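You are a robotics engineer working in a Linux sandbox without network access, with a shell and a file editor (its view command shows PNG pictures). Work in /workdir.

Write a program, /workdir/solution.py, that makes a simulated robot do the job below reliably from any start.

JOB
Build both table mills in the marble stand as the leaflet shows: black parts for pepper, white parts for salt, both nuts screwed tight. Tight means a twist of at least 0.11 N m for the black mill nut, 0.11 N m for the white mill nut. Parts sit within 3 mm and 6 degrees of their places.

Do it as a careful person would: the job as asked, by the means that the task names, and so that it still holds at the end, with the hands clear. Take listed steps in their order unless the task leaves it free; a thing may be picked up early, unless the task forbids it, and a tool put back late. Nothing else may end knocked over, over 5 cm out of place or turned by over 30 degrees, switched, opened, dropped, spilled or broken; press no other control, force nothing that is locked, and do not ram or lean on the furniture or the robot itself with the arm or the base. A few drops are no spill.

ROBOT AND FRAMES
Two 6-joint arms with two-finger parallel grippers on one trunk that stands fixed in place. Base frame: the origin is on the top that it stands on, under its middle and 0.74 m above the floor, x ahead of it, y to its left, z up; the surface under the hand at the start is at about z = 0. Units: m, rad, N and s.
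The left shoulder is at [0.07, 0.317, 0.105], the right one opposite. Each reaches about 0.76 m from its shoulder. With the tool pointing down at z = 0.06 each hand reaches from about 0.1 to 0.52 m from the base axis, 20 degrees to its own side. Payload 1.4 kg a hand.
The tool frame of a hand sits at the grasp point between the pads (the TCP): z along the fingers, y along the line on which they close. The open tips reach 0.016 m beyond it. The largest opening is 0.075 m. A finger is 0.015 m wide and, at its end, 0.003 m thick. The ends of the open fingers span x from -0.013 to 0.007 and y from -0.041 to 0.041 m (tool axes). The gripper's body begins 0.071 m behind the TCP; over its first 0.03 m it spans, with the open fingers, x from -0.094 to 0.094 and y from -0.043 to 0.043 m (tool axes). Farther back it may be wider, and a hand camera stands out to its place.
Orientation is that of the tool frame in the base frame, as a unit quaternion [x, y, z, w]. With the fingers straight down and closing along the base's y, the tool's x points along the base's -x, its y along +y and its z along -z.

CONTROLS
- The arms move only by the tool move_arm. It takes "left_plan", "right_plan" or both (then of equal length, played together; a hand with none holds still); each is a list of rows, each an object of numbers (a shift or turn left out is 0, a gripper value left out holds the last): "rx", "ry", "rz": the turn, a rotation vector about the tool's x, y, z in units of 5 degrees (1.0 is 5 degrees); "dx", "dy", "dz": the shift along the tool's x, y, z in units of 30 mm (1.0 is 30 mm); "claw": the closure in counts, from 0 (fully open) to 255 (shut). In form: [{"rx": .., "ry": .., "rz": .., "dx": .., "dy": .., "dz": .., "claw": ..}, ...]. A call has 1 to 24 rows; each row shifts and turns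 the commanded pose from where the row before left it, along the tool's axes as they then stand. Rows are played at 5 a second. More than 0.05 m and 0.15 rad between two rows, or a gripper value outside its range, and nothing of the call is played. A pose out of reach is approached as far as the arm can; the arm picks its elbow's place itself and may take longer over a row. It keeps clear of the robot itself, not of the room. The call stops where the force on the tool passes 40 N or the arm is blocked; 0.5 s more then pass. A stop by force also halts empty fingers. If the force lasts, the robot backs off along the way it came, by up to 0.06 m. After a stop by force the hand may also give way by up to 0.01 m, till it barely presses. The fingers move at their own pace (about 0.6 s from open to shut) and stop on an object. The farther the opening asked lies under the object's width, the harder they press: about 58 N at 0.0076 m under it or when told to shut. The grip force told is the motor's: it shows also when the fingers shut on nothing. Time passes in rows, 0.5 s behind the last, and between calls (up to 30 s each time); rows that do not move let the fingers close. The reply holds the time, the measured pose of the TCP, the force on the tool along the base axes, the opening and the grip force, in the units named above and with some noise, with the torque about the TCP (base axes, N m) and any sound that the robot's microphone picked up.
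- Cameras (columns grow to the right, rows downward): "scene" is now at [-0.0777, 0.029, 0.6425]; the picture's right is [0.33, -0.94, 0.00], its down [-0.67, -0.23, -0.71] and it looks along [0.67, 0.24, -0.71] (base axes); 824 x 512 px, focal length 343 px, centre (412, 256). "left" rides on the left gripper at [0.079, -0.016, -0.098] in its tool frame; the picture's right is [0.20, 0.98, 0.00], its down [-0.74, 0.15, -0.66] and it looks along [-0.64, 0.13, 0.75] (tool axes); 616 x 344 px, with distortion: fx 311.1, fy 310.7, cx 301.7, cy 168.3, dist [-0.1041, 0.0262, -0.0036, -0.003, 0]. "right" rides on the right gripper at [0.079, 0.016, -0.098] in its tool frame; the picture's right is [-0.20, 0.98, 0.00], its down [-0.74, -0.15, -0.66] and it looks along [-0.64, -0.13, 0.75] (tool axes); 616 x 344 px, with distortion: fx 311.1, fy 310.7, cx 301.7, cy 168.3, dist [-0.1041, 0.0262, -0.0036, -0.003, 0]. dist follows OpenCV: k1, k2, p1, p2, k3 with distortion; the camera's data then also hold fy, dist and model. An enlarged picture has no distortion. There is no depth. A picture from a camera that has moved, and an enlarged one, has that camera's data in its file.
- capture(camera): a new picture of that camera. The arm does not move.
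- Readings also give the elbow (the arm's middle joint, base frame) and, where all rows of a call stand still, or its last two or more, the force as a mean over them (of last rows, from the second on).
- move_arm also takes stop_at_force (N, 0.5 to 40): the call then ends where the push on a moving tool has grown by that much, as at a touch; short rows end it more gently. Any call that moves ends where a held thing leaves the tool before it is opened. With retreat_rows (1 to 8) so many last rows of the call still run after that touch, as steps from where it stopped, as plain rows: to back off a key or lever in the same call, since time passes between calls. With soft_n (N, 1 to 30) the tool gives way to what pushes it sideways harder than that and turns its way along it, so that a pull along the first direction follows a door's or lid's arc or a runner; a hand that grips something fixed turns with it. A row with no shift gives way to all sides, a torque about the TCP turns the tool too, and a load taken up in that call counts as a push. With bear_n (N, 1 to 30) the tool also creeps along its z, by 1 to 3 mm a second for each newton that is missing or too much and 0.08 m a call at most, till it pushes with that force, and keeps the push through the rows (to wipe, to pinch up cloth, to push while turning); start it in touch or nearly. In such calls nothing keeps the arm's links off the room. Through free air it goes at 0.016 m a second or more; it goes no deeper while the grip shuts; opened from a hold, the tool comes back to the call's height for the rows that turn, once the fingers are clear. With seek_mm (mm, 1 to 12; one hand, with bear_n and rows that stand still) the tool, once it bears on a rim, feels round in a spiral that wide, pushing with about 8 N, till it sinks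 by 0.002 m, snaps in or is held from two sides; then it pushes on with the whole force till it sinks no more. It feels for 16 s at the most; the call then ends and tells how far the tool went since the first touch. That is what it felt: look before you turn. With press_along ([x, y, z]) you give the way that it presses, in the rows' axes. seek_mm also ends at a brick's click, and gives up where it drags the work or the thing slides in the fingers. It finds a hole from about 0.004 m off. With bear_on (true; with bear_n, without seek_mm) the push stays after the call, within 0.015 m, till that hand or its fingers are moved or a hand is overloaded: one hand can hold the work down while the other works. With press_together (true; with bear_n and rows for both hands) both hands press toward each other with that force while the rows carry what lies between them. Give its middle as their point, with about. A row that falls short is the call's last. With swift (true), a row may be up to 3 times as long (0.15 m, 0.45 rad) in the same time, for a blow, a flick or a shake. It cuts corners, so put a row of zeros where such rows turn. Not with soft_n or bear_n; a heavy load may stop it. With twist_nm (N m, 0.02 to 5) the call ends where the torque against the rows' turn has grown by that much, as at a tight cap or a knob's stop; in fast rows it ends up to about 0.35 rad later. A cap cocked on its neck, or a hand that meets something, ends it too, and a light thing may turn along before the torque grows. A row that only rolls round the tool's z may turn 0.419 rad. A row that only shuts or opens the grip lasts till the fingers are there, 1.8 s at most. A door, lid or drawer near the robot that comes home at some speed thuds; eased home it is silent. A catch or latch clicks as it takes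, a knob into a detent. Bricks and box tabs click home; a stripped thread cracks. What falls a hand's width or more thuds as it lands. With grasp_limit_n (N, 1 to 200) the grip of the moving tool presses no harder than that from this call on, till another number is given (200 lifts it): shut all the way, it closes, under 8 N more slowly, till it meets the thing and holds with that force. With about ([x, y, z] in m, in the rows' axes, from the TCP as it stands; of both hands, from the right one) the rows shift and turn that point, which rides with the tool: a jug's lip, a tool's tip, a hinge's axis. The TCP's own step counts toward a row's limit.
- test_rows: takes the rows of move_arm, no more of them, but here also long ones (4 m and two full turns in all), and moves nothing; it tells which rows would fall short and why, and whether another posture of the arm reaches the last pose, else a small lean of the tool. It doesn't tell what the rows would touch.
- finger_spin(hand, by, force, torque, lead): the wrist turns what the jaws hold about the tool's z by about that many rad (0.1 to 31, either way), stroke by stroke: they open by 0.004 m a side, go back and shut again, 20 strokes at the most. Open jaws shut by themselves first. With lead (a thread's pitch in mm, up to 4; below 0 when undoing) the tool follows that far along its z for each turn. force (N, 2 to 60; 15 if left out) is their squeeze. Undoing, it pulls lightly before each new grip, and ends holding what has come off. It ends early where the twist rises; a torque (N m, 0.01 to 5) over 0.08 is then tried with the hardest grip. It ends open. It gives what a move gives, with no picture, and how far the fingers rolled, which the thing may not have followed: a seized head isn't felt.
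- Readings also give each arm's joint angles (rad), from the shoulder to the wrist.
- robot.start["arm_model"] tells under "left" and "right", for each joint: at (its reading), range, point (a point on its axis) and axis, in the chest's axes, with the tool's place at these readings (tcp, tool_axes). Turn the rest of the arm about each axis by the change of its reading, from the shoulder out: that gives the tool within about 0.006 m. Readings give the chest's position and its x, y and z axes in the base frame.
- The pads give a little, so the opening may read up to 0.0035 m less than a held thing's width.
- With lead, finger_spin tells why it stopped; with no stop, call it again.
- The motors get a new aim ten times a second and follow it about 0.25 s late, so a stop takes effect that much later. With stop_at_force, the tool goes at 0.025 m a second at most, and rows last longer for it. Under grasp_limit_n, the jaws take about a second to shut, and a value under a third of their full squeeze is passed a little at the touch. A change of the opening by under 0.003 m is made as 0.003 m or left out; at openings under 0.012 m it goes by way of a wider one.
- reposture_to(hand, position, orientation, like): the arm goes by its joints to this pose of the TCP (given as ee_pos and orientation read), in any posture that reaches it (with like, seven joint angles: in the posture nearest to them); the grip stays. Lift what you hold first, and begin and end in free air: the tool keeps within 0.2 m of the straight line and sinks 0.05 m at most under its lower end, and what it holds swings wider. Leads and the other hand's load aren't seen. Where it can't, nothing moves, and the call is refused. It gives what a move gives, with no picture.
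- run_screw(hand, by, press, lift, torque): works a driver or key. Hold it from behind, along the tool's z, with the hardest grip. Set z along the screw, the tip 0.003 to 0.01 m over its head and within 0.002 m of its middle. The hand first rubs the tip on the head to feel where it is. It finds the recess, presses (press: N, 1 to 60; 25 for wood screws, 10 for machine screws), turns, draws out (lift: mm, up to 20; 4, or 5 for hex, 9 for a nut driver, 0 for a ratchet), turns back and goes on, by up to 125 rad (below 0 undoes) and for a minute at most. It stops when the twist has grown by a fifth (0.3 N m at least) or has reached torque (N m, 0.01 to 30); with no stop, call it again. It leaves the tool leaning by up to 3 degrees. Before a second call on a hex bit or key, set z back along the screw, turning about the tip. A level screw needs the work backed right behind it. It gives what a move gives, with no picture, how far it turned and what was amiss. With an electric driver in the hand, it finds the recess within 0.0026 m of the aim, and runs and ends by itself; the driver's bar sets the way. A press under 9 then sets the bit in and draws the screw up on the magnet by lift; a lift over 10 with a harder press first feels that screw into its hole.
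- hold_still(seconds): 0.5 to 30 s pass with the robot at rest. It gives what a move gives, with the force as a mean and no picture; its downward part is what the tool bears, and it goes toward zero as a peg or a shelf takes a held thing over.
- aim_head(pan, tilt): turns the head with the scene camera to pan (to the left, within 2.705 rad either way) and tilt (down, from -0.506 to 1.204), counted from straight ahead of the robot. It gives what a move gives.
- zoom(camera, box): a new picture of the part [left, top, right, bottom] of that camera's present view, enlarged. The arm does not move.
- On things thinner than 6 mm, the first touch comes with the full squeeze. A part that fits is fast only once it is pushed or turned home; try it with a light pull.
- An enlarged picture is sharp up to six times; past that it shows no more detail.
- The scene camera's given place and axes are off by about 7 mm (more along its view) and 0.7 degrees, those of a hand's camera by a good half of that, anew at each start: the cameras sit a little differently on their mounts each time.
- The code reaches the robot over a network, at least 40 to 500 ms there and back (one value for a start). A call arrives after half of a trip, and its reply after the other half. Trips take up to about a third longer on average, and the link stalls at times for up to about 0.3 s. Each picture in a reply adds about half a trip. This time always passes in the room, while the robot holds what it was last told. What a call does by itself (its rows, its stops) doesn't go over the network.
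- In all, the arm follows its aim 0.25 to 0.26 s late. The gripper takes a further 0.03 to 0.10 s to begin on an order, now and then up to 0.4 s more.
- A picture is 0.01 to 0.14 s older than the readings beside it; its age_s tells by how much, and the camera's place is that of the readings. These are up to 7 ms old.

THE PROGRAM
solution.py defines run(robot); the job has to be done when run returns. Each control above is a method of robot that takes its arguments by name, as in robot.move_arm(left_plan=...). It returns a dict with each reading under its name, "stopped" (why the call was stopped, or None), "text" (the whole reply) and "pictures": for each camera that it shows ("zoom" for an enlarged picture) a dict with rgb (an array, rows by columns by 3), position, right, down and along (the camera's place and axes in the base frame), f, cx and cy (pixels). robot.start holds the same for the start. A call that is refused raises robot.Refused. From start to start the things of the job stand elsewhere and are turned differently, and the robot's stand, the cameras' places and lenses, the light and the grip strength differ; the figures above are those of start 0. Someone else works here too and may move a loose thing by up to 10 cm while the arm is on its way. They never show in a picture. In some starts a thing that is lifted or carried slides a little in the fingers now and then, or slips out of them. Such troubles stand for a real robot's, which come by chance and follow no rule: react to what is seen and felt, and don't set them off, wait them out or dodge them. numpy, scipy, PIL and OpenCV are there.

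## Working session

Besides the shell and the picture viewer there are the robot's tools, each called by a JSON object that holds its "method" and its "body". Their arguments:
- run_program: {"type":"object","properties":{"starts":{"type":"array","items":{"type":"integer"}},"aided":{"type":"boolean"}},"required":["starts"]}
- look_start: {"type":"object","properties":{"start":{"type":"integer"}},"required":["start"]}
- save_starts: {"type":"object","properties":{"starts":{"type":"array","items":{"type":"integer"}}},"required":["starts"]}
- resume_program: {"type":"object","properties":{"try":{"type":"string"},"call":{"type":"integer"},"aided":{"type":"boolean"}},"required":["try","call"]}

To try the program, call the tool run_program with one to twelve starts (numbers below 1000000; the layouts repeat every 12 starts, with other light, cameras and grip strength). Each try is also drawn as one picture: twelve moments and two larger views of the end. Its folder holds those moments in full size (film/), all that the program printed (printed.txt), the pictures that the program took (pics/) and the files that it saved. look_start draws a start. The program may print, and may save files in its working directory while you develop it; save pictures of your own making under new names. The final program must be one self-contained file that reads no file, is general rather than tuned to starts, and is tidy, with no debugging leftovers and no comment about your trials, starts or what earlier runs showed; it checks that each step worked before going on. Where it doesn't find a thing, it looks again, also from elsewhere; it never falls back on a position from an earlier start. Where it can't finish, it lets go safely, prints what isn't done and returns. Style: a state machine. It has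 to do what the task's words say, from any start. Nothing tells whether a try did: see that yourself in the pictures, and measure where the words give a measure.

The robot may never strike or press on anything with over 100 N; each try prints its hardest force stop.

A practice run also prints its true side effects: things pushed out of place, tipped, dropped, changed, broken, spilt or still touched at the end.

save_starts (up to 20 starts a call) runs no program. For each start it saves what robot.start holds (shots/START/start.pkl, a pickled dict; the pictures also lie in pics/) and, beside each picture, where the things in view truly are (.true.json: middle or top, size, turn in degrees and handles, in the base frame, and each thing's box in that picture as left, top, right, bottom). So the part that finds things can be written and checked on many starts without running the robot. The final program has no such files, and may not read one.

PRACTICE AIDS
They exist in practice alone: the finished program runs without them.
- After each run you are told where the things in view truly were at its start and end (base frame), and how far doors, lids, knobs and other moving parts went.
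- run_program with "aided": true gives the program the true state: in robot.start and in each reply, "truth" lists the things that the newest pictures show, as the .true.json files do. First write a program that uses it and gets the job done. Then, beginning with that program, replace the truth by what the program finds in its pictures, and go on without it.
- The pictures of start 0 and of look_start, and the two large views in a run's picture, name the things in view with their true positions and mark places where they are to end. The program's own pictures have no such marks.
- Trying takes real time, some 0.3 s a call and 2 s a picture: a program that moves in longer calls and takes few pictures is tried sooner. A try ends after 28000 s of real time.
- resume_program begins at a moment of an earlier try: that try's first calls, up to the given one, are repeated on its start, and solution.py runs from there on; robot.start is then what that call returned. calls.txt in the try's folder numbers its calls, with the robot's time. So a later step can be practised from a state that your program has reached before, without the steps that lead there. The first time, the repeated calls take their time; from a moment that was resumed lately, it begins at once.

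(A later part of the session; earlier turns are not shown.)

```bash
cd /workdir/dev; cat p4_world.py p5_survey.py
```

```text
# ---------------------------------------------------------------------------------- the world

ORIGIN = Pose(np.zeros(3))
COLOURS = ("black", "white")
STEPS = ("jar", "spring", "ring", "cone", "crown", "nut")       # the leaflet's order
STEEL = ("spring", "crown")                                     # these fit either mill


class Thing:
    """A part of a mill; its pose has its origin in the middle of the part's underside."""

    def __init__(self, kind, colour, pose, score=1.0):
        self.kind, self.colour, self.pose, self.score = kind, "steel" if kind in STEEL else colour, pose, score
        self.shape, self.tries = SHAPES[kind], 0
        self.opening = min(2 * self.shape.radius + 0.02, WIDEST)

    def __str__(self):
        return f"{self.colour} {self.kind}"

    @property
    def middle(self):
        return self.pose.on_axis(self.shape.height / 2)

    @property
    def upright(self):
        return self.pose.axis[2] > 0.7

    @property
    def lying(self):
        return abs(self.pose.axis[2]) <= 0.7

    @property
    def rest_height(self):
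        """How high its middle is over what it rests on."""
        return self.shape.radius if self.lying else self.shape.height / 2

    def hidden(self, screens, eye):
        points = self.pose.point(self.shape.corners[::4])
        return np.any([shape.hides(pose, points, eye) for shape, pose in screens if pose is not self.pose], axis=0).mean() > 0.3

    def among(self, things):
        return any(self.kind == other.kind and norm(self.middle - other.middle) < 0.02 + self.shape.radius for other in things)


class Mill:
    """One mill as far as it is built."""

    def __init__(self, colour):
        self.colour, self.well, self.tight = colour, None, False
        self.parts, self.shapes = [], []        # with each part, the shape of all up to it

    def __str__(self):
        return "pepper mill" if self.colour == "black" else "salt mill"

    @property
    def shape(self):
        return self.shapes[-1]

    def add(self, kind):
        self.shapes.append(self.shape.topped(SHAPES[kind], SEATS[kind]) if self.parts else SHAPES[kind])
        self.parts.append(kind)

    def needs(self):
        """The (kind, colour) of the parts that are still to come, in their order."""
        return [(kind, "steel" if kind in STEEL else self.colour) for kind in STEPS[len(self.parts):]]


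class World:
    """What is known of the table, as (shape, pose) pairs and Things."""

    BODY = [(Block.slab(72, 200, 12), Pose((0.06, y, 0))) for y in (-0.3, 0.3)] + [
        (drum(42, 140), Pose((0.065, y, 0))) for y in (-0.3, 0.3)] + [(drum(54, 30), Pose((0.01, 0, 0)))]
    MAST = (drum(38, 700), ORIGIN)

    def __init__(self):
        self.room, self.clutter, self.loose = [], [], []
        self.stand = self.board = None
        self.mills = [Mill(colour) for colour in COLOURS]

    def furniture(self, without=()):
        solids = self.BODY + self.room + [(STAND, self.stand)] * bool(self.stand and STAND not in without)
        return solids + [(mill.shape, Pose(mill.well)) for mill in self.mills if mill.parts and mill not in without]

    def pegs(self):
        return [(PEG, self.board * Pose(peg)) for peg in PEGS] if self.board else []

    def solids(self, without=()):
        solids = self.furniture(without) + self.clutter + self.pegs() + [self.MAST]
        solids += [(BOARD, self.board)] * bool(self.board and BOARD not in without)
        return solids + [(thing.shape, thing.pose) for thing in self.loose if thing not in without]

    def replace(self, old, new):
        """Notes a part that a hand has seen or put down, as resting squarely on what is under it."""
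        axis = unit(new.pose.axis * (vec(1, 1, 0) if new.lying else UP))
        axis = axis * (-1 if new.shape.reversible and axis[2] < 0 else 1)
        middle = at_height(new.middle, self.floor(new.middle) + new.rest_height)
        new.pose = Pose.along(middle - axis * new.shape.height / 2, axis)
        new.tries = old.tries if old else 0
        self.loose = [thing for thing in self.loose if thing is not old] + [new]

    def floor(self, point):
        """The height of what a part would stand on here."""
        slabs = [(shape, pose) for shape, pose in ((STAND, self.stand), (BOARD, self.board)) if pose]
        return max((shape.height for shape, pose in slabs if shape.gap(pose, at_height(point, 0.004)) < 0), default=0.0)

    @staticmethod
    def within_reach(points):
        return (np.hypot(points[..., 0] - 0.06, np.abs(points[..., 1]) - 0.3) < 0.68) & (points[..., 0] > -0.03) & (norm(points[..., :2]) > 0.085)

    def wanted(self):
        """The (kind, colour) of each part that is not built in yet."""
        return [part for mill in self.mills for part in mill.needs()]


def less(wanted, things):
    """What remains of a list of (kind, colour) when these things are taken from it."""
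    rest = list(wanted)
    for thing in things:
        if (thing.kind, thing.colour) in rest:
            rest.remove((thing.kind, thing.colour))
    return rest


def clearance(solids, centres, radii, most=0.04):
    """The least gap between any of the balls and any solid, up to `most`; balls lie along the last axis."""
    points = centres.reshape(-1, 3)
    radii = np.broadcast_to(radii, centres.shape[:-1]).ravel()
    gaps = np.full(len(points), most)
    for shape, pose in solids:
        corners = pose.point(shape.corners)
        low, high = corners.min(axis=0) - most, corners.max(axis=0) + most
        near = np.arange(len(points))
        for k in (2, 1, 0):
            near = near[(points[near, k] + radii[near] > low[k]) & (points[near, k] - radii[near] < high[k])]
        if len(near):
            gaps[near] = np.minimum(gaps[near], shape.gap(pose, points[near]) - radii[near])
    return gaps.reshape(centres.shape[:-1]).min(axis=-1)

# ---------------------------------------------------------------------------------- the survey

class TopView(View):
    """A camera's whole view, laid flat on the table in cells of 1 mm, and what in it is not wood."""

    FAR, LEFT, ROWS, COLUMNS = 0.85, 0.85, 950, 1560

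    def __init__(self, camera, tiles):
        size = camera.whole.size
        views = [camera.enlarge((vec(i, j) + 0.5) * size / tiles, tiles) for i in range(tiles) for j in range(tiles)]
        eye = views[0].eye
        super().__init__(dict(rgb=np.zeros((self.ROWS, self.COLUMNS, 3)), position=eye, f=eye[2] / MM,
                              right=(0, -1, 0), down=(-1, 0, 0), along=-UP,
                              cx=(self.LEFT - eye[1]) / MM, cy=(self.FAR - eye[0]) / MM))
        self.x, self.y = self.FAR - (np.arange(self.ROWS) + 0.5) * MM, self.LEFT - (np.arange(self.COLUMNS) + 0.5) * MM
        self.seen = np.zeros((self.ROWS, self.COLUMNS), bool)
        cells = np.stack(np.broadcast_arrays(self.x[:, None], self.y, 0.0), axis=-1).astype(np.float32)
        for view in views:
            pixels = view.project(cells).astype(np.float32)
            inside = view.holds(pixels, -1.5)
            self.rgb[inside] = cv2.remap(view.rgb, pixels, None, cv2.INTER_LINEAR, borderMode=cv2.BORDER_REPLICATE)[inside]
            self.seen |= inside
        self.tell_from_wood()

    def tell_from_wood(self):
        smooth = cv2.GaussianBlur(self.rgb, (0, 0), 0.9) + 1.0
        few = smooth[::4, ::4][self.seen[::4, ::4] & (self.x[::4, None] < 0.6) & (np.abs(self.y[::4]) < 0.6)]
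        warmth = few[:, 0] / few[:, 2]
        warm = few[(warmth > np.percentile(warmth, 55)) & (norm(few) > np.median(norm(few)))]
        self.wood = unit(np.median(unit(warm), axis=0)).astype(np.float32)
        light = smooth @ self.wood
        tint = norm(smooth - light[..., None] * self.wood) / np.maximum(light, 0.3 * np.median(norm(warm)))
        woody = ((tint < 0.04) & self.seen & (light > 0.3 * np.median(norm(warm))))[::4, ::4].astype(np.float32) + 1e-4
        around = cv2.GaussianBlur(light[::4, ::4] * woody, (0, 0), 6) / cv2.GaussianBlur(woody, (0, 0), 6)
        self.light = light / cv2.resize(around, light.shape[::-1])
        self.green = smooth[..., 1] / smooth[..., 0] / (self.wood[1] / self.wood[0])
        self.red = self.seen & (self.green < 0.6) & (self.light > 0.3)
        self.foreign = self.seen * np.maximum(np.clip((tint - 0.035) / 0.07, 0, 1), np.clip((0.58 - self.light) / 0.2, 0, 1))

    def shadow(self, solids, grow=0):
        """The cells that these solids cover."""
        mask = np.zeros(self.seen.shape, np.uint8)
        for shape, pose in solids:
            for corners in pose.point(shape.hulls):
                corners[:, 2] = np.minimum(corners[:, 2], self.eye[2] - 0.03)
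                cv2.fillConvexPoly(mask, cv2.convexHull(np.round(self.project(corners)).astype(np.int32)), 1)
        return cv2.dilate(mask, disc(grow)) > 0

    def blobs(self, image, sigma):
        """How much each cell is the middle of a bright round spot of about this size."""
        shrink = max(1, int(sigma / 3))
        small = cv2.GaussianBlur(image.astype(np.float32), (0, 0), sigma)[::shrink, ::shrink]
        xx, yy, xy = (cv2.Sobel(small, cv2.CV_32F, *order) / 4 for order in ((2, 0), (0, 2), (1, 1)))
        roundness = -(xx + yy) / 2 - np.hypot((xx - yy) / 2, xy)
        spread = np.float32([[1 / shrink, 0, 0], [0, 1 / shrink, 0]])
        return cv2.warpAffine(roundness, spread, image.shape[::-1], flags=cv2.INTER_LINEAR | cv2.WARP_INVERSE_MAP) * (sigma / shrink) ** 2

    def patches(self, mask, least):
        """The outlines, as points on the table, of the mask's patches of at least this many cells."""
        outlines = cv2.findContours(mask.astype(np.uint8), cv2.RETR_EXTERNAL, cv2.CHAIN_APPROX_NONE)[0]
        return [self.on_plane(outline[:, 0].astype(float)) for outline in outlines if cv2.contourArea(outline) >= least]


def disc(radius):
    return cv2.getStructuringElement(cv2.MORPH_ELLIPSE, (2 * radius + 1,) * 2)


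def opened(mask, kernel):
    return cv2.morphologyEx(mask.astype(np.uint8), cv2.MORPH_OPEN, kernel) > 0


def prism(outline, height):
    return Block([(x / MM, y / MM, z) for x, y, *_ in outline for z in (0, height / MM)]), ORIGIN


def find_room(top):
    """The wall on the left, the wall ahead and the leaflets that lean before it."""
    x = np.arange(0.15, 0.6, 0.004)
    ys, slopes = np.arange(0.38, 0.84, MM), np.linspace(-0.04, 0.04, 9)
    lines = np.stack(np.broadcast_arrays(x, ys[:, None, None] + slopes[:, None] * (x - 0.35), 0.0), axis=-1)
    light = np.log(cv2.GaussianBlur(top.rgb.sum(axis=2), (0, 0), 1.5) + 10)
    inner, outer = (top.project(lines + (0, side * 0.004, 0)) for side in (-1, 1))
    step = np.median((top.sample(light, inner) - top.sample(light, outer)) * top.sample(np.float32(top.seen), outer), axis=-1).max(axis=1)
    left = ys[np.argmax(step)] if step.max() > 0.1 else top.LEFT
    between = (top.y < left - 0.05) & (top.y > -0.4)
    walled = (top.foreign[:, between] > 0.4).mean(axis=1) > 0.9
    ahead = top.x[walled & (top.x > 0.4)].min(initial=top.FAR)
    room = [prism([(x, y) for x in (-0.4, 1.2) for y in (left, 1.4)], 1.0),
            prism([(x, y) for x in (ahead - 0.02, 1.4) for y in (-1.4, 1.4)], 1.0)]
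    paper = (top.foreign > 0.4) & (top.x[:, None] < ahead) & (top.x[:, None] > 0.3) & (top.y < left)
    paper = opened(cv2.morphologyEx(paper.astype(np.uint8), cv2.MORPH_CLOSE, disc(2)), np.ones((140, 75), np.uint8))
    for outline in top.patches(paper, 0):
        if outline[:, 0].max() > ahead - 0.01:
            room.append(leaflet_on(outline))
    return room


def leaflet_on(outline):
    """A leaning leaflet whose foot is the longest straight stretch on the near side of this outline."""
    near = outline[outline[:, 0] < outline[:, 0].max() - 0.1]
    feet = [(np.round((near[:, 0] - slope * near[:, 1]) / 0.004), slope) for slope in np.linspace(-0.15, 0.15, 31)]
    rank, slope = max(feet, key=lambda foot: np.unique(foot[0], return_counts=True)[1].max())
    values, counts = np.unique(rank, return_counts=True)
    foot = values[np.argmax(counts)] * 0.004
    ys = near[np.abs(near[:, 0] - slope * near[:, 1] - foot) < 0.012, 1]
    ends = (ys.min() - (0.3 if ys.min() < -0.5 else 0.0), ys.max())
    corners = [(foot + slope * y + back, y, z) for y in ends for back, z in ((0, 0), (0.15, 0.265), (0.2, 0.265), (0.2, 0))]
    return Block(np.array(corners) / MM), ORIGIN


def find_stand(top, world, arms):
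    """Finds the marble stand, and which of its wells has the white label."""
    marble = opened((top.green > 1.2) & (top.light > 0.35) & top.seen & ~top.shadow(world.BODY + world.room + arms), disc(4))
    guesses = [world.stand] if world.stand else []
    for outline in top.patches(cv2.morphologyEx(marble.astype(np.uint8), cv2.MORPH_CLOSE, disc(8)), 5000):
        middle, sides, angle = cv2.minAreaRect(np.float32(outline[:, :2]))
        middle = at_height(top.on_plane(top.project(at_height(middle, 0)), 0.8 * STAND.height), 0)
        guesses += [Pose(middle, rot(UP * np.radians(angle + 90 * (sides[0] < sides[1]) + turn))) for turn in (0, 180)]
    letters = np.mgrid[-0.025:0.025:40j, -0.008:0.008:12j, 0:0:1j].reshape(3, -1).T
    built = [mill for mill in world.mills if mill.parts]
    found = []
    for guess in guesses:
        mills = [(mill.shape, Pose(guess.point(world.stand.local(mill.well)))) for mill in built]
        fit = Fit(top, STAND, guess, vec(0.008, 0.008, 0.0003), vec(0.002, 0.002, 0.06), mills + arms).run()
        ink = [top.sample(top.light, top.project(fit.pose.point(label + letters))) for label in LABELS]
        found.append((fit.score + min(0.2, max(np.std(shade) / np.median(shade) for shade in ink)), fit.pose, ink))
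    score, pose, ink = max(found, key=lambda entry: entry[0], default=(0.0, None, None))
    if score < 0.7:
        raise Trouble("the marble stand is not in sight")
    if built:
        wells = [world.stand.local(mill.well) for mill in world.mills]
    else:
        wells = [WELLS[i] for i in np.argsort([np.mean((shade / np.median(shade)) ** 3) for shade in ink])]
    world.stand = Pose(at_height(pose.p, 0), rot(UP * bearing(pose.R[:, 0])))
    for mill, well in zip(world.mills, wells):
        mill.well = world.stand.point(well)


def find_board(top, camera, hidden):
    """The pose of the wooden parts board, known by its row of pegs; None if there is none."""
    spots = np.clip(top.blobs(np.clip(1 - top.light, 0, 0.5), 2.5), 0, 0.08) * ~hidden
    spots = cv2.dilate(spots, disc(2))[::2, ::2]
    rows = []
    for angle in np.arange(0, np.pi, 0.035):
        shifts = [top.project(level(angle) * peg[0] + UP * 0.014) - top.project(UP * 0.014) for peg in PEGS]
        total = sum(np.roll(spots, np.round(-shift[::-1] / 2).astype(int), axis=(0, 1)) for shift in shifts)
        rows.append((total.max(), angle, np.unravel_index(total.argmax(), total.shape)))
    for _, angle, (row, column) in sorted(rows, reverse=True)[:3]:
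        guess = Pose(at_height(top.on_plane(vec(column, row) * 2, 0.014), 0), rot(UP * angle))
        view = camera.look(guess.point(BOARD.corners), 0.02)
        fit = Fit(view, BOARD, guess, vec(0.004, 0.004, 0.001), vec(0.003, 0.003, 0.04)).run()
        if fit.score > 0.5:
            return fit.pose
    return None


def colour_of(fit):
    return "white" if fit.paleness() > 1.1 else "black"


def stances(kind, lying):
    """The axes that a part may have on the table, each with the height of the part's middle."""
    shape = SHAPES[kind]
    either_way = shape.reversible
    if lying:
        return [(level(angle), shape.radius) for angle in np.arange(0, np.pi * (2 - either_way), np.pi / 6)]
    return [(axis, shape.height / 2) for axis in ([UP] if either_way or kind == "jar" else [UP, -UP])]


class Spot:
    """A round patch in a top view that may be a part."""

    KINDS = {19: ("jar", "crown"), 9: ("ring", "cone", "nut"), 4: ("spring",)}      # by the patch's size in cells

    def __init__(self, top, cell, size, floor, promise):
        self.top, self.cell, self.size, self.floor, self.promise = top, cell, size, floor, promise
        self.index, self.view, self.best = (int(cell[1]), int(cell[0])), None, None

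    def guesses(self, kind, lying):
        shape = SHAPES[kind]
        marks = {"jar": (0.092, 0.045), "crown": (0.05, 0.025)}.get(kind, (0.6 * shape.height,))
        for (axis, height), mark in itertools.product(stances(kind, lying), marks):
            point = self.top.on_plane(self.cell, self.floor + height + axis[2] * (mark - shape.height / 2))
            yield Pose.along(point - axis * mark, axis)

    def try_out(self, camera, kinds, lying, screens, slack):
        """Fits these kinds of part here, and keeps the best."""
        reach = {4: 0.025, 9: 0.04, 19: 0.1}[self.size]
        for kind in set(kinds) & set(self.KINDS[self.size]):
            self.view = self.view or camera.look(self.top.on_plane(self.cell, self.floor + 0.5 * reach), reach)
            for guess in self.guesses(kind, lying):
                tilt = vec(0.05, 0.05, 0.2) if lying else slack
                spread = lopsided(guess.p - self.view.eye, 0.001 + 0.2 * slack, 0.002 + 0.0006 * self.size)
                fit = Fit(self.view, SHAPES[kind], guess, spread, tilt, screens)
                thing = self.judge(kind, fit.run(1 if lying else 2))
                if self.best is None or thing.score > self.best.score:
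                    self.best = thing

    def judge(self, kind, fit):
        """Weighs a fit by its edges and by whether the part's body differs from the wood."""
        fill = self.top.sample(self.top.foreign, self.top.project(fit.skin())).mean() / (0.25 if kind in STEEL else 0.55)
        thing = Thing(kind, colour_of(fit), fit.pose, fit.score * min(1.0, fill) * min(1.0, fit.share / 0.6))
        axis = unit(fit.pose.axis * (vec(1, 1, 0) if thing.lying else UP))
        middle = self.top.on_plane(self.top.project(thing.middle), self.floor + thing.rest_height)
        thing.pose = Pose.along(middle - axis * thing.shape.height / 2, axis)
        thing.score -= 0.0 if thing.upright else 0.05
        return thing


class Survey:
    """Finds the loose parts in a camera's top view. `slack` (rad) tells how truly that camera is placed."""

    SURE, LIKELY = 0.72, 0.57

    def __init__(self, camera, top, world, screens, slack, credible):
        self.camera, self.top, self.world, self.slack, self.credible = camera, top, world, slack, credible
        self.screens = world.furniture() + screens
        self.hidden = top.shadow(self.screens) | ~top.seen
        self.other_job = ((ndimage.distance_transform_edt(~opened(top.red, disc(4))) < 10)
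                          | (ndimage.distance_transform_edt(~opened(top.red, disc(25))) < 110)) & top.red.any()
        self.things, self.known = [], []

    def free(self):
        known = [(thing.shape, thing.pose) for thing in self.things] + self.world.pegs()
        return ~(self.hidden | self.top.shadow(known, 2))

    def covers(self, points):
        """Whether a small part at each of these points would have shown in full."""
        unseen = cv2.dilate(np.uint8(~self.free()), disc(18))
        return self.top.sample(np.float32(unseen), self.top.project(points)) < 0.5

    def spots(self, size):
        """The round patches of this size that have wood around them and that nothing explains yet."""
        top, free = self.top, self.free()
        odd = top.foreign * free
        crowd = np.float32(top.foreign > 0.3) * (0.5 + 0.5 * np.float32(free))
        roundness = top.blobs(odd, size)
        peaks = (roundness == cv2.dilate(roundness, np.ones((3 * size,) * 2))) & (roundness > (0.05 if size < 9 else 0.11))
        around, spots = np.array(circle(0, 0, 0, 1))[:, :2], []
        for row, column in zip(*np.nonzero(peaks & free & ~self.other_job)):
            cell = vec(column, row)
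            filled = np.mean([top.sample(odd, cell + around * size * reach) for reach in (0.4, 0.8, 1.2)])
            alone = 1 - np.mean(top.sample(crowd, cell + around * (2.3 * size + 6)))
            if filled > 0.5 and alone > (0.7 if size < 9 else 0.4) and self.world.within_reach(top.on_plane(cell)):
                spots.append(Spot(top, cell, size, self.world.floor(top.on_plane(cell, 0.015)), alone + filled))
        return sorted(spots, key=lambda spot: -spot.promise)[:16]

    def run(self, wanted):
        """Looks for the `wanted` parts: standing ones first, from large to small, then lying ones."""
        doubtful = []
        for size, kinds in Spot.KINDS.items():
            for spot in self.spots(size):
                if any(kind in kinds for kind, _ in less(wanted, self.things)) and self.free()[spot.index]:
                    spot.try_out(self.camera, kinds, False, self.screens, self.slack)
                    if spot.best.among(self.known) or not self.credible(spot.best):
                        continue
                    if spot.best.score > self.SURE:
                        self.things.append(spot.best)
                    else:
                        doubtful.append(spot)
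        lacking = [kind for kind, _ in less(wanted, self.things)]
        for spot in doubtful:
            if self.free()[spot.index]:
                spot.try_out(self.camera, lacking, True, self.screens, self.slack)
        for spot in sorted(doubtful, key=lambda spot: -spot.best.score - 0.3 * spot.promise):
            needed = (spot.best.kind, spot.best.colour) in less(wanted, self.things)
            if needed and spot.best.score > self.LIKELY and self.free()[spot.index] and self.credible(spot.best):
                self.things.append(spot.best)
        return self.things

    def clutter(self, known):
        """Blocks that enclose whatever else is on the table; what is broad may also be tall."""
        rest = opened((self.top.foreign > 0.5) & self.free() & ~self.top.shadow(self.screens + [(thing.shape, thing.pose) for thing in known], 12), disc(5))
        broad = opened(rest, disc(36))
        return [prism(outline[::3], height) for mask, height in ((rest, 0.035), (broad, 0.21))
                for outline in self.top.patches(mask, 150) if self.world.within_reach(outline).any()]
```

```bash
cd /workdir/dev; cat p6_plan.py p7_scout.py p8_pick.py
```

```text
# ---------------------------------------------------------------------------------- planning

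PARK = vec(0.0, -0.5, 1.1, 0.97, 0.0, 0.0)      # out of the head camera's sight of the table
TURNS = np.arange(-np.pi, np.pi, np.pi / 18)


def grid(*ranges):
    return [values.ravel() for values in np.meshgrid(*ranges, indexing="ij")]


def filling(shape):
    """Small balls (x, y, z, radius) just under a part's skin."""
    return np.array([(*point, 3) for r, low, high in shape.drums
                     for z in np.linspace(low + 3, high - 3, int((high - low) / 25) + 2)
                     for point in circle(0, 0, z, r - 3)[:40:5 if r > 7 else 40]]) * MM


class Planner:
    """Judges an arm's postures against solids, and finds ways among them."""

    MARGIN = 0.012

    def __init__(self, arm, solids, opening, chance):
        self.arm, self.chain, self.solids, self.chance = arm, arm.chain, solids, chance
        self.carried = self.chain.hand_balls(opening)
        self.carried[:, 3] += np.minimum(0.06 * norm(self.carried[:, :3] - TIPS), 0.01)
        if arm.load:
            load = filling(arm.load.shape)
            self.carried = np.vstack([self.carried, np.c_[arm.grip.point(load[:, :3]), load[:, 3]]])

    def room(self, q):
        """For each posture, the least gap to a solid or to the arm itself, and the lowest point's height."""
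        centres, radii = self.chain.balls(q, self.carried)
        hand, upper = slice(0, len(self.carried) + 2, 3), slice(-5, None)
        own = norm(centres[..., hand, None, :] - centres[..., None, upper, :]) - radii[hand, None] - radii[upper]
        gaps = np.minimum(clearance(self.solids, centres[..., :-2, :], radii[:-2]), own.min(axis=(-1, -2)))
        return gaps, (centres[..., 2] - radii).min(axis=-1)

    def judge(self, p, R, floor=0.0):
        """Takes rows of tool poses. Gives their postures and, by row, the least slack and room."""
        q, slack = self.chain.solve(p, np.broadcast_to(R, p.shape + (3,)))
        slack = slack.min(axis=1)
        room = np.full(len(p), -1.0)
        if (slack > 0.04).any():
            gaps, lowest = self.room(q[slack > 0.04])
            room[slack > 0.04] = np.where(lowest.min(axis=1) > floor - 0.004, gaps.min(axis=1), -1.0)
        return q, slack, room

    @staticmethod
    def discomfort(slack, room):
        return 3 * np.maximum(0.25 - slack, 0) + 80 * np.maximum(0.012 - room, 0) + 300 * np.maximum(0.002 - room, 0)

    def near(self, q):
        """Postures above and behind this one."""
        p, R = self.chain.links(q)[:2]
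        shifts = np.array([way * length for way in (UP, -R[:, 2]) for length in (0.03, 0.07, 0.12)])
        moved, slack = self.chain.solve(p + shifts, np.broadcast_to(R, (len(shifts), 3, 3)))
        raised = [q + vec(0, -back, fold, 0, 0, 0) for back in (0.2, 0.45, 0.8) for fold in (0.0, 0.6 * back)]
        return list(moved[slack > 0]) + raised + [vec(q[0], -0.3, 1.3, 1.2, 0, 0)]

    def passable(self, a, b, ends, margin):
        """Whether the even move from a to b keeps the margin; near the `ends` of the way, less will do."""
        count = int(max(norm(self.chain.links(a)[0] - self.chain.links(b)[0]) / 0.01, np.abs(b - a).max() / 0.03)) + 2
        q = np.linspace(a, b, count)
        p, _, (*_, wrist), _ = self.chain.links(q)
        out = np.sum((wrist - self.chain.base)[:, :2] * np.c_[np.cos(q[:, 0]), np.sin(q[:, 0])], axis=1)
        needed = np.min([gap - 0.002 + 0.25 * norm(p - place) for place, gap in ends], axis=0)
        return out.min() > 0.04 and np.all(np.minimum(*self.room(q)) > np.minimum(needed, margin))

    def route(self, goal):
        """The shortest free way from the arm's posture to this one, over a growing set of stops."""
        stops = [self.arm.posture, goal]
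        ends = [(self.chain.links(q)[0], min(gaps[0] for gaps in self.room(q[None]))) for q in stops]
        stops += [np.clip(q, Chain.LOW + 0.05, Chain.HIGH - 0.05) for end in stops for q in self.near(end)]
        for margin in self.MARGIN * vec(1.5, 1.0, 0.7, 0.4):
            q = np.array(stops)
            q = q[(np.minimum(*self.room(q)) > margin / 2) | (np.arange(len(q)) < 2)]
            p = self.chain.links(q)[0]
            lengths, free = cdist(p, p) + 0.1 * cdist(q, q) + 0.03, set()
            while (before := shortest_path(lengths, indices=1, return_predecessors=True)[1])[0] >= 0:
                way = [0]
                while way[-1] != 1:
                    way.append(before[way[-1]])
                for i, j in zip(way, way[1:]):
                    if (i, j) not in free and not self.passable(q[i], q[j], ends, margin):
                        lengths[i, j] = lengths[j, i] = 0.0
                        break
                    free.add((i, j))
                else:
                    return q[way]
            more = q[self.chance.integers(len(q), size=16)] + self.chance.normal(0, 0.25, (16, 6))
            stops += list(np.clip(more, Chain.LOW + 0.05, Chain.HIGH - 0.05))
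        raise Trouble(f"there is no free way for the {self.arm.name} arm")

    def vantage(self, points, screens, leans, across=None):
        """A posture from which the hand's camera sees these points well; if asked, from `across` a line of sight."""
        camera = self.arm.camera
        yaw, lean, distance = grid(TURNS + self.chance.uniform(0, 0.17), leans, (0.21, 0.25, 0.3, 0.36, 0.44))
        R = pointing(yaw, lean)
        sight = R @ camera.sight
        eyes = points.mean(axis=0) - distance[:, None] * sight
        q, slack, room = self.judge((eyes - R @ camera.place)[:, None], R[:, None], floor=0.03)
        good = (room > 0.02) & (slack > 0.1)
        if not good.any():
            return np.inf, None
        hidden = [np.any([shape.hides(pose, eyes[good], point) for shape, pose in screens], axis=0) for point in points]
        cost = 4 * np.mean(hidden, axis=0) + 2.5 * distance[good] + 10 * (0.04 - room[good]) + np.maximum(0.3 - slack[good], 0)
        if across is not None:
            cost += 2 * (sight[good] @ across) ** 2
        return cost.min(), q[good][np.argmin(cost), 0]


class Crew:
    """The arms and the head camera, with what they know of the table."""

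    def __init__(self, robot):
        self.link = Link(robot)
        self.left, self.right = self.arms = Arm(self.link, "left", 1), Arm(self.link, "right", -1)
        self.world, self.head, self.chance = World(), None, np.random.default_rng(0)

    def planner(self, arm, opening=None, without=()):
        other = self.right if arm is self.left else self.left
        return Planner(arm, self.world.solids(without) + [other.body()], opening or arm.opening, self.chance)

    def travel(self, arm, posture):
        arm.sweep(self.planner(arm).route(posture))
        goal = Pose(*arm.chain.links(posture)[:2])
        if norm(arm.pose.p - goal.p) > 0.03:
            raise Trouble(f"the {arm.name} arm did not get to where it was sent")
        arm.check_load()

    def park(self, arm):
        if np.abs(arm.posture - PARK).max() > 0.15:
            self.travel(arm, PARK)

    def wake(self):
        """Raises both hands straight off the table, parks them and trues all cameras."""
        for arm in self.arms:
            tips, yaw = arm.pose.point(TIPS), arm.posture[0]
            arm.slide(tips_at(tips + 0.03 * UP, pointing(yaw, 0.15)))
            arm.slide(tips_at(at_height(tips, 0.22) - 0.02 * level(yaw), pointing(yaw, 0.55)))
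            arm.camera.true_up()
            arm.sweep([arm.posture, PARK])
            arm.camera.true_up()
        self.head = HeadCamera(self.link)

# ---------------------------------------------------------------------------------- looking about

def steep(points, eye):
    return unit(eye - points)[..., 2] > 0.67


class Scout:
    """Keeps the world up to date."""

    def __init__(self, crew):
        self.crew, self.world = crew, crew.world
        self.last_glance = self.blind = self.lost_at = None
        self.mistaken = []      # Things that a close look did not bear out

    def credible(self, thing):
        return not any(thing.kind == other.kind and norm(thing.middle - other.middle) < 0.015 for other in self.mistaken)

    def survey(self):
        """Looks over the whole table with the head camera."""
        world, head = self.world, self.crew.head
        top = TopView(head, 3)
        arms = [arm.body(0.85) for arm in self.crew.arms]
        world.room = world.room or find_room(top)
        find_stand(top, world, arms)
        survey = Survey(head, top, world, arms, 0.01, self.credible)
        world.board = find_board(top, head, survey.hidden) or world.board
        screens = survey.screens + [(thing.shape, thing.pose) for thing in world.loose if thing.kind == "jar"]
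        kept = [thing for thing in world.loose if thing.hidden(screens, top.eye)]
        found = survey.run(less(world.wanted(), kept + [arm.load for arm in self.crew.arms if arm.load]))
        same = {new: old for new in found for old in world.loose if old.tries and norm(new.middle - old.middle) < 0.012}
        world.loose = [same.get(thing, thing) for thing in found] + [thing for thing in kept if not thing.among(found)]
        world.clutter = survey.clutter(kept)
        cells = np.stack(grid(np.arange(0, 0.7, 0.015), np.arange(-0.5, 0.8, 0.015), [0.008]), axis=1)
        cells = cells[world.within_reach(cells) & (clearance(world.solids(), cells[:, None], 0.0) > 0.004)]
        self.blind = cells[~survey.covers(cells)]
        self.last_glance = self.glance()

    def glance(self):
        arms = [arm.body(1.2) for arm in self.crew.arms]
        return TopView(self.crew.head, 1), arms, list(self.world.loose)

    def unchanged(self):
        """Whether a glance shows the table as it was, but for what the arms did since."""
        (before, arms_before, things), (now, arms, _) = self.last_glance, self.glance()
        taken = [(thing.shape, thing.pose) for thing in things if thing not in self.world.loose]
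        mills = [(drum(36, 165), Pose(mill.well)) for mill in self.world.mills]
        expected = now.shadow(arms_before + arms + taken + mills + self.world.room, 14)
        changed = opened(np.abs(now.foreign - before.foreign) > 0.5, disc(3)) & ~expected
        self.last_glance = now, arms, list(self.world.loose)
        return not changed.any()

    def outlook(self, arm, worth):
        """The posture from which a hand's camera looks steeply down on the most of the blind cells, and their worth."""
        planner = self.crew.planner(arm, WIDEST)
        q = self.crew.chance.uniform((-1.9, -0.8, 0.7, 0.5, -1.1, -1.95), (1.9, 1.1, 2.2, 1.45, 1.1, 1.95), (6000, 6))
        p, R = arm.chain.links(q)[:2]
        eyes = p + R @ arm.camera.place
        fit = ((R @ arm.camera.sight)[:, 2] < -0.7) & (eyes[:, 2] > 0.2) & (eyes[:, 2] < 0.45)
        fit[fit] = np.minimum(*planner.room(q[fit])) > 0.03
        q, p, R, eyes = q[fit], p[fit], R[fit], eyes[fit]
        framed = arm.camera.frames((self.blind - p[:, None]) @ R) & steep(self.blind, eyes[:, None])
        views = []
        for i in np.argsort(-(framed @ worth))[:30]:
            cells = self.blind[framed[i]]
            hidden = np.any([shape.hides(pose, cells, eyes[i]) for shape, pose in planner.solids], axis=0)
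            views.append((worth[framed[i]] @ ~hidden, q[i], arm))
        return max(views, key=lambda view: view[0])

    def search(self):
        """Looks with a hand's camera at what no camera has seen yet, first near where a part was lost; tells whether any such is left."""
        crew, world = self.crew, self.world
        worth = np.exp(-(norm(self.blind - world.stand.p) / 0.45) ** 2)
        worth += 10 * np.exp(-(norm((self.blind - self.lost_at)[:, :2]) / 0.12) ** 2) if self.lost_at is not None else 0
        gain, posture, arm = max((self.outlook(arm, worth) for arm in crew.arms), key=lambda view: view[0])
        if gain < 0.8:
            return False
        arm.open(WIDEST)
        crew.travel(arm, posture)
        top = TopView(arm.camera, 2)
        survey = Survey(arm.camera, top, world, [arm.body(0.85) for arm in crew.arms], 0.06, self.credible)
        survey.known = world.loose
        world.loose += survey.run(less(world.wanted(), world.loose))
        looked_at = arm.camera.frames(arm.pose.local(self.blind)) & (crew.chance.random(len(self.blind)) < 0.5)
        self.blind = self.blind[~(steep(self.blind, top.eye) & (survey.covers(self.blind) | looked_at))]
        return True

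# ---------------------------------------------------------------------------------- picking and putting down

HOLDS = {"jar": 0.076, "spring": 0.011, "ring": 0.012, "cone": 0.011, "crown": 0.025, "nut": 0.005}  # fingertips' height
TOPPLES = {"jar": 0.25, "spring": 0.55, "ring": 0.8, "cone": 0.5, "crown": 0.65, "nut": 0.8}   # tilts that it rights itself from
GRIP_FORCE = 30
# Heights of a part's underside over the well's floor: where it may catch on its way in, and where it is let go.
GATES = {"jar": [0.014], "spring": [0.148], "ring": [0.148, 0.102], "cone": [0.148], "crown": [0.148, 0.104], "nut": [0.148]}
RELEASES = {"jar": 0.0, "spring": 0.099, "ring": 0.096, "cone": 0.116, "crown": 0.090, "nut": 0.146}


class Gone(Trouble):
    """A part is not where it was thought to be."""


def table_leans(kind):
    """The leans at which the hand can bring a part down on the table."""
    return np.arange(-0.5, {"jar": 1.21, "crown": 0.76}.get(kind, 0.66), 0.05)


class Picker:
    """Takes parts off the table and puts them down again."""

    BACK = 0.08     # how far behind a grasp the hand stops for its first look

    def __init__(self, crew):
        self.crew, self.world = crew, crew.world

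    def leans_over(self, mill, kind, leans):
        """Which of these leans let the left hand bring a part over its mill."""
        yaw, lean = grid(TURNS, leans)
        R = pointing(yaw, lean)
        tips = mill.well + UP * (HOLDS[kind] + GATES[kind][0] + 0.025)
        slack = self.crew.left.chain.solve(tips - R @ TIPS, R)[1].reshape(len(TURNS), -1)
        return (slack > 0.15).sum(axis=0) >= (7 if kind == "nut" else 3)

    def grasp(self, arm, thing, mill):
        """The cost and the tool's pose of this arm's best grasp, one that fits the part in or serves toward it."""
        shape, kind, axis = thing.shape, thing.kind, thing.pose.axis
        floor = thing.middle[2] - thing.rest_height
        yaws = bearing(axis) + vec(0, np.pi) if thing.lying else TURNS + self.crew.chance.uniform(0, 0.17)
        leans = np.arange(0.5 if kind == "jar" else 0.1, 0.66, 0.05) if thing.upright else np.arange(-0.5, 0.66, 0.05)
        yaw, lean = grid(yaws, leans)
        R = pointing(yaw, lean)
        if thing.upright:
            tips = thing.pose.on_axis(HOLDS[kind])
            direct = np.tile(self.leans_over(mill, kind, leans), len(yaws)) & (arm is self.crew.left)
            cost = np.abs(lean - 0.35) + 1.5 * ~direct
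        else:
            tips = at_height(thing.middle, floor + min(HOLDS[kind], HOLDS["nut"] if shape.height < 0.03 else 1))
            if thing.lying:
                depth = np.clip((shape.radius - 0.001 - 0.008 * np.abs(np.sin(lean))) / np.cos(lean), 0, 0.012)
                tips = thing.pose.on_axis(min(shape.height / 2, 0.065)) + R[..., 2] * depth[:, None]
            up = -np.einsum("nij,i->nj", R, axis)
            wanted = np.arctan2(up[:, 0], up[:, 2])[:, None] + np.pi * np.arange(1 + shape.reversible)
            cost = 3 * np.abs(wrap(wanted[..., None] - table_leans(kind))).min(axis=(1, 2))
        p = tips - R @ TIPS
        ways = [p - R[..., 2] * back for back in np.linspace(0, self.BACK, 5)] + [p + UP * 0.03]
        planner = self.crew.planner(arm, thing.opening, without=(thing, BOARD if floor > 0.005 else None, STAND if floor > 0.02 else None))
        q, slack, room = planner.judge(np.stack(ways, axis=1), R[:, None], floor)
        cost = cost + planner.discomfort(slack, room) + 0.25 * np.abs(q[:, 0, 5]) + self.crew.chance.uniform(0, 0.1 + thing.tries, len(p))
        best = np.argmin(cost)
        return cost[best], Pose(p[best], R[best])

    def choose(self, things, mill):
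        """The arm, the part and the grasp that promise the least trouble."""
        options = [(*self.grasp(arm, thing, mill), arm, thing) for thing in things for arm in self.crew.arms]
        cost, grasp, arm, thing = min(options, key=lambda option: option[0] + option[3].tries - option[3].score)
        if cost > 12:
            thing.tries += 1
            raise Trouble(f"neither hand can get at the {thing}")
        return arm, thing, grasp

    def look(self, arm, shape, guess, spread, tilt, others=()):
        view = arm.camera.look(guess.point(shape.corners), 1.5 * spread + 0.003)
        return Fit(view, shape, guess, spread, tilt, screens=arm.fingers() + list(others)).run()

    def recognise(self, arm, thing):
        """Finds the part from where the hand waits; it may be of a like kind, or lie otherwise than was thought."""
        screens = arm.fingers() + self.world.furniture()
        view = arm.camera.look(thing.pose.point(thing.shape.corners), 0.04)
        first = Fit(view, thing.shape, thing.pose, 0.014, 0.07, screens=screens).run(4)
        view = arm.camera.look(first.pose.point(thing.shape.corners), 0.012 + thing.shape.radius / 2)
        middle = first.pose.on_axis(thing.shape.height / 2)
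        kinds = next(kinds for kinds in Spot.KINDS.values() if thing.kind in kinds)
        fits = [(thing.kind, Fit(view, thing.shape, first.pose, 0.003, 0.04, screens).run())]
        large, spread = thing.shape.radius > 0.02, lopsided(middle - view.eye, 0.008, 0.004)
        for lying in (False, True):
            if fits[0][1].score > (0.65 if large else 0.8) and lying and not thing.lying:
                break
            for kind in [thing.kind] if lying or large else kinds:
                for axis, height in stances(kind, lying):
                    point = view.on_plane(view.project(middle), middle[2] - thing.rest_height + height)
                    guess = Pose.along(point - axis * SHAPES[kind].height / 2, axis)
                    fits.append((kind, Fit(view, SHAPES[kind], guess, spread, vec(0.07, 0.07, 0.2), screens).run(1)))
        self.fits = fits
        kind, fit = max(fits, key=lambda entry: entry[1].evidence)
        if fit.score < 0.55 or fit.share < 0.35:
            raise Gone(f"the {thing} is not where it was seen")
        return Thing(kind, colour_of(fit), fit.pose, fit.score)

    def pick(self, arm, thing, grasp):
        """Goes to the part and takes it. If it turns out to differ from what was known, only notes that."""
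        thing.tries += 0.3
        arm.open(thing.opening)
        waiting = grasp.shifted(-grasp.axis * self.BACK)
        self.crew.travel(arm, arm.chain.solve(waiting.p, waiting.R)[0])
        seen = self.recognise(arm, thing)
        if seen.shape.reversible and seen.pose.axis @ thing.pose.axis < 0:
            seen.pose = Pose.along(seen.pose.on_axis(seen.shape.height), -seen.pose.axis)
        if str(seen) != str(thing) or angle_between(seen.pose.axis, thing.pose.axis) > 0.4 or norm(seen.middle - thing.middle) > 0.03:
            self.world.replace(thing, seen)
            return False
        turn = turn_onto(thing.pose.axis, seen.pose.axis)
        grip = grasp.turned(turn, thing.middle).shifted(seen.middle - thing.middle).inverse() * seen.pose
        self.close_in(arm, thing, seen.pose, grip)
        self.world.loose.remove(thing)
        arm.slide(arm.pose.shifted(UP * 0.03), step=0.008)
        arm.check_load()
        arm.review_grip()
        return True

    def close_in(self, arm, thing, pose, grip):
        """Steers the open hand, by its camera, until the part lies in it as `grip` says, and shuts it."""
        for back in (0.035, 0.012, 0.0, 0.0, 0.0):
            goal = pose * grip.inverse()
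            touched = arm.slide(goal.shifted(-goal.axis * back), step=0.008 if back else 0.004, stop_at_force=None if back > 0.02 else 12)
            fit = self.look(arm, thing.shape, pose, 0.005 if back > 0.02 else 0.003, 0.02)
            if fit.score < 0.45:
                raise Trouble(f"the {thing} was lost from sight")
            pose = fit.pose
            miss = norm(arm.pose.local(pose.on_axis(thing.shape.height / 2)) - grip.on_axis(thing.shape.height / 2))
            if not back and miss < (0.003 if touched else 0.0013):
                break
        if miss > 0.005:
            raise Trouble(f"the fingers did not get round the {thing}")
        arm.take(thing, pose, GRIP_FORCE)

    def put_down(self, arm):
        """Stands the held part, as upright as the hand can, on a free spot that suits the left hand."""
        thing, world = arm.load, self.world
        shape, grip = thing.shape, arm.grip
        spots = np.stack(grid(np.arange(0.16, 0.5, 0.02), np.arange(-0.16, 0.6, 0.02), [0.012]), axis=1)
        reach = norm((spots - self.crew.left.chain.base)[:, :2])
        space = clearance(world.solids(), spots[:, None], shape.radius, most=0.07)
        merit = space - 0.2 * np.abs(reach - 0.33) - 0.05 * norm(spots - arm.pose.p)
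        merit[(space < 0.02) | (reach < 0.2) | (reach > 0.5) | (norm(spots - arm.chain.base) > 0.58)] = -1
        order = np.argsort(-merit)[:60:3]
        leans = table_leans(thing.kind)
        heights = pointing(0.0, leans)[:, 2] @ grip.axis
        leans = leans[np.argsort(-(np.abs(heights) if shape.reversible else heights))[:4]]
        number, yaw, lean = grid(order, TURNS[::2], leans)
        R = pointing(yaw, lean)
        axis = R @ grip.axis
        tilt = np.arccos(np.abs(axis[:, 2]) if shape.reversible else axis[:, 2])
        outward = np.sum(unit(axis * vec(1, 1, 0)) * unit(spots[number] - self.crew.left.chain.base), axis=1)
        cost = 4 * tilt - 20 * merit[number] + np.where(tilt > TOPPLES[thing.kind], 3 - outward, 0)
        p = spots[number] - R @ grip.on_axis(shape.height / 2)
        p[:, 2] = -(grip.point(shape.corners) @ R[:, 2].T).min(axis=0)
        ways = np.stack([p, p + UP * 0.025, p - R[..., 2] * 0.06], axis=1)
        planner = self.crew.planner(arm, thing.opening)
        q, slack, room = planner.judge(ways, R[:, None])
        cost += planner.discomfort(slack, room) + 0.25 * np.abs(q[:, 0, 5])
        best = np.argmin(cost)
        if room[best] < 0:
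            raise Trouble(f"there is no free spot for the {thing}")
        self.crew.travel(arm, q[best, 1])
        arm.settle(Pose(p[best] + UP * 0.014, R[best]), 0.002)
        arm.slide(Pose(p[best] - UP * 0.016, R[best]), step=0.002, stop_at_force=6)
        thing.pose = arm.pose * grip
        arm.let_go()
        arm.slide(arm.pose.shifted(-arm.pose.axis * 0.06), step=0.01)
        world.replace(None, thing)
```

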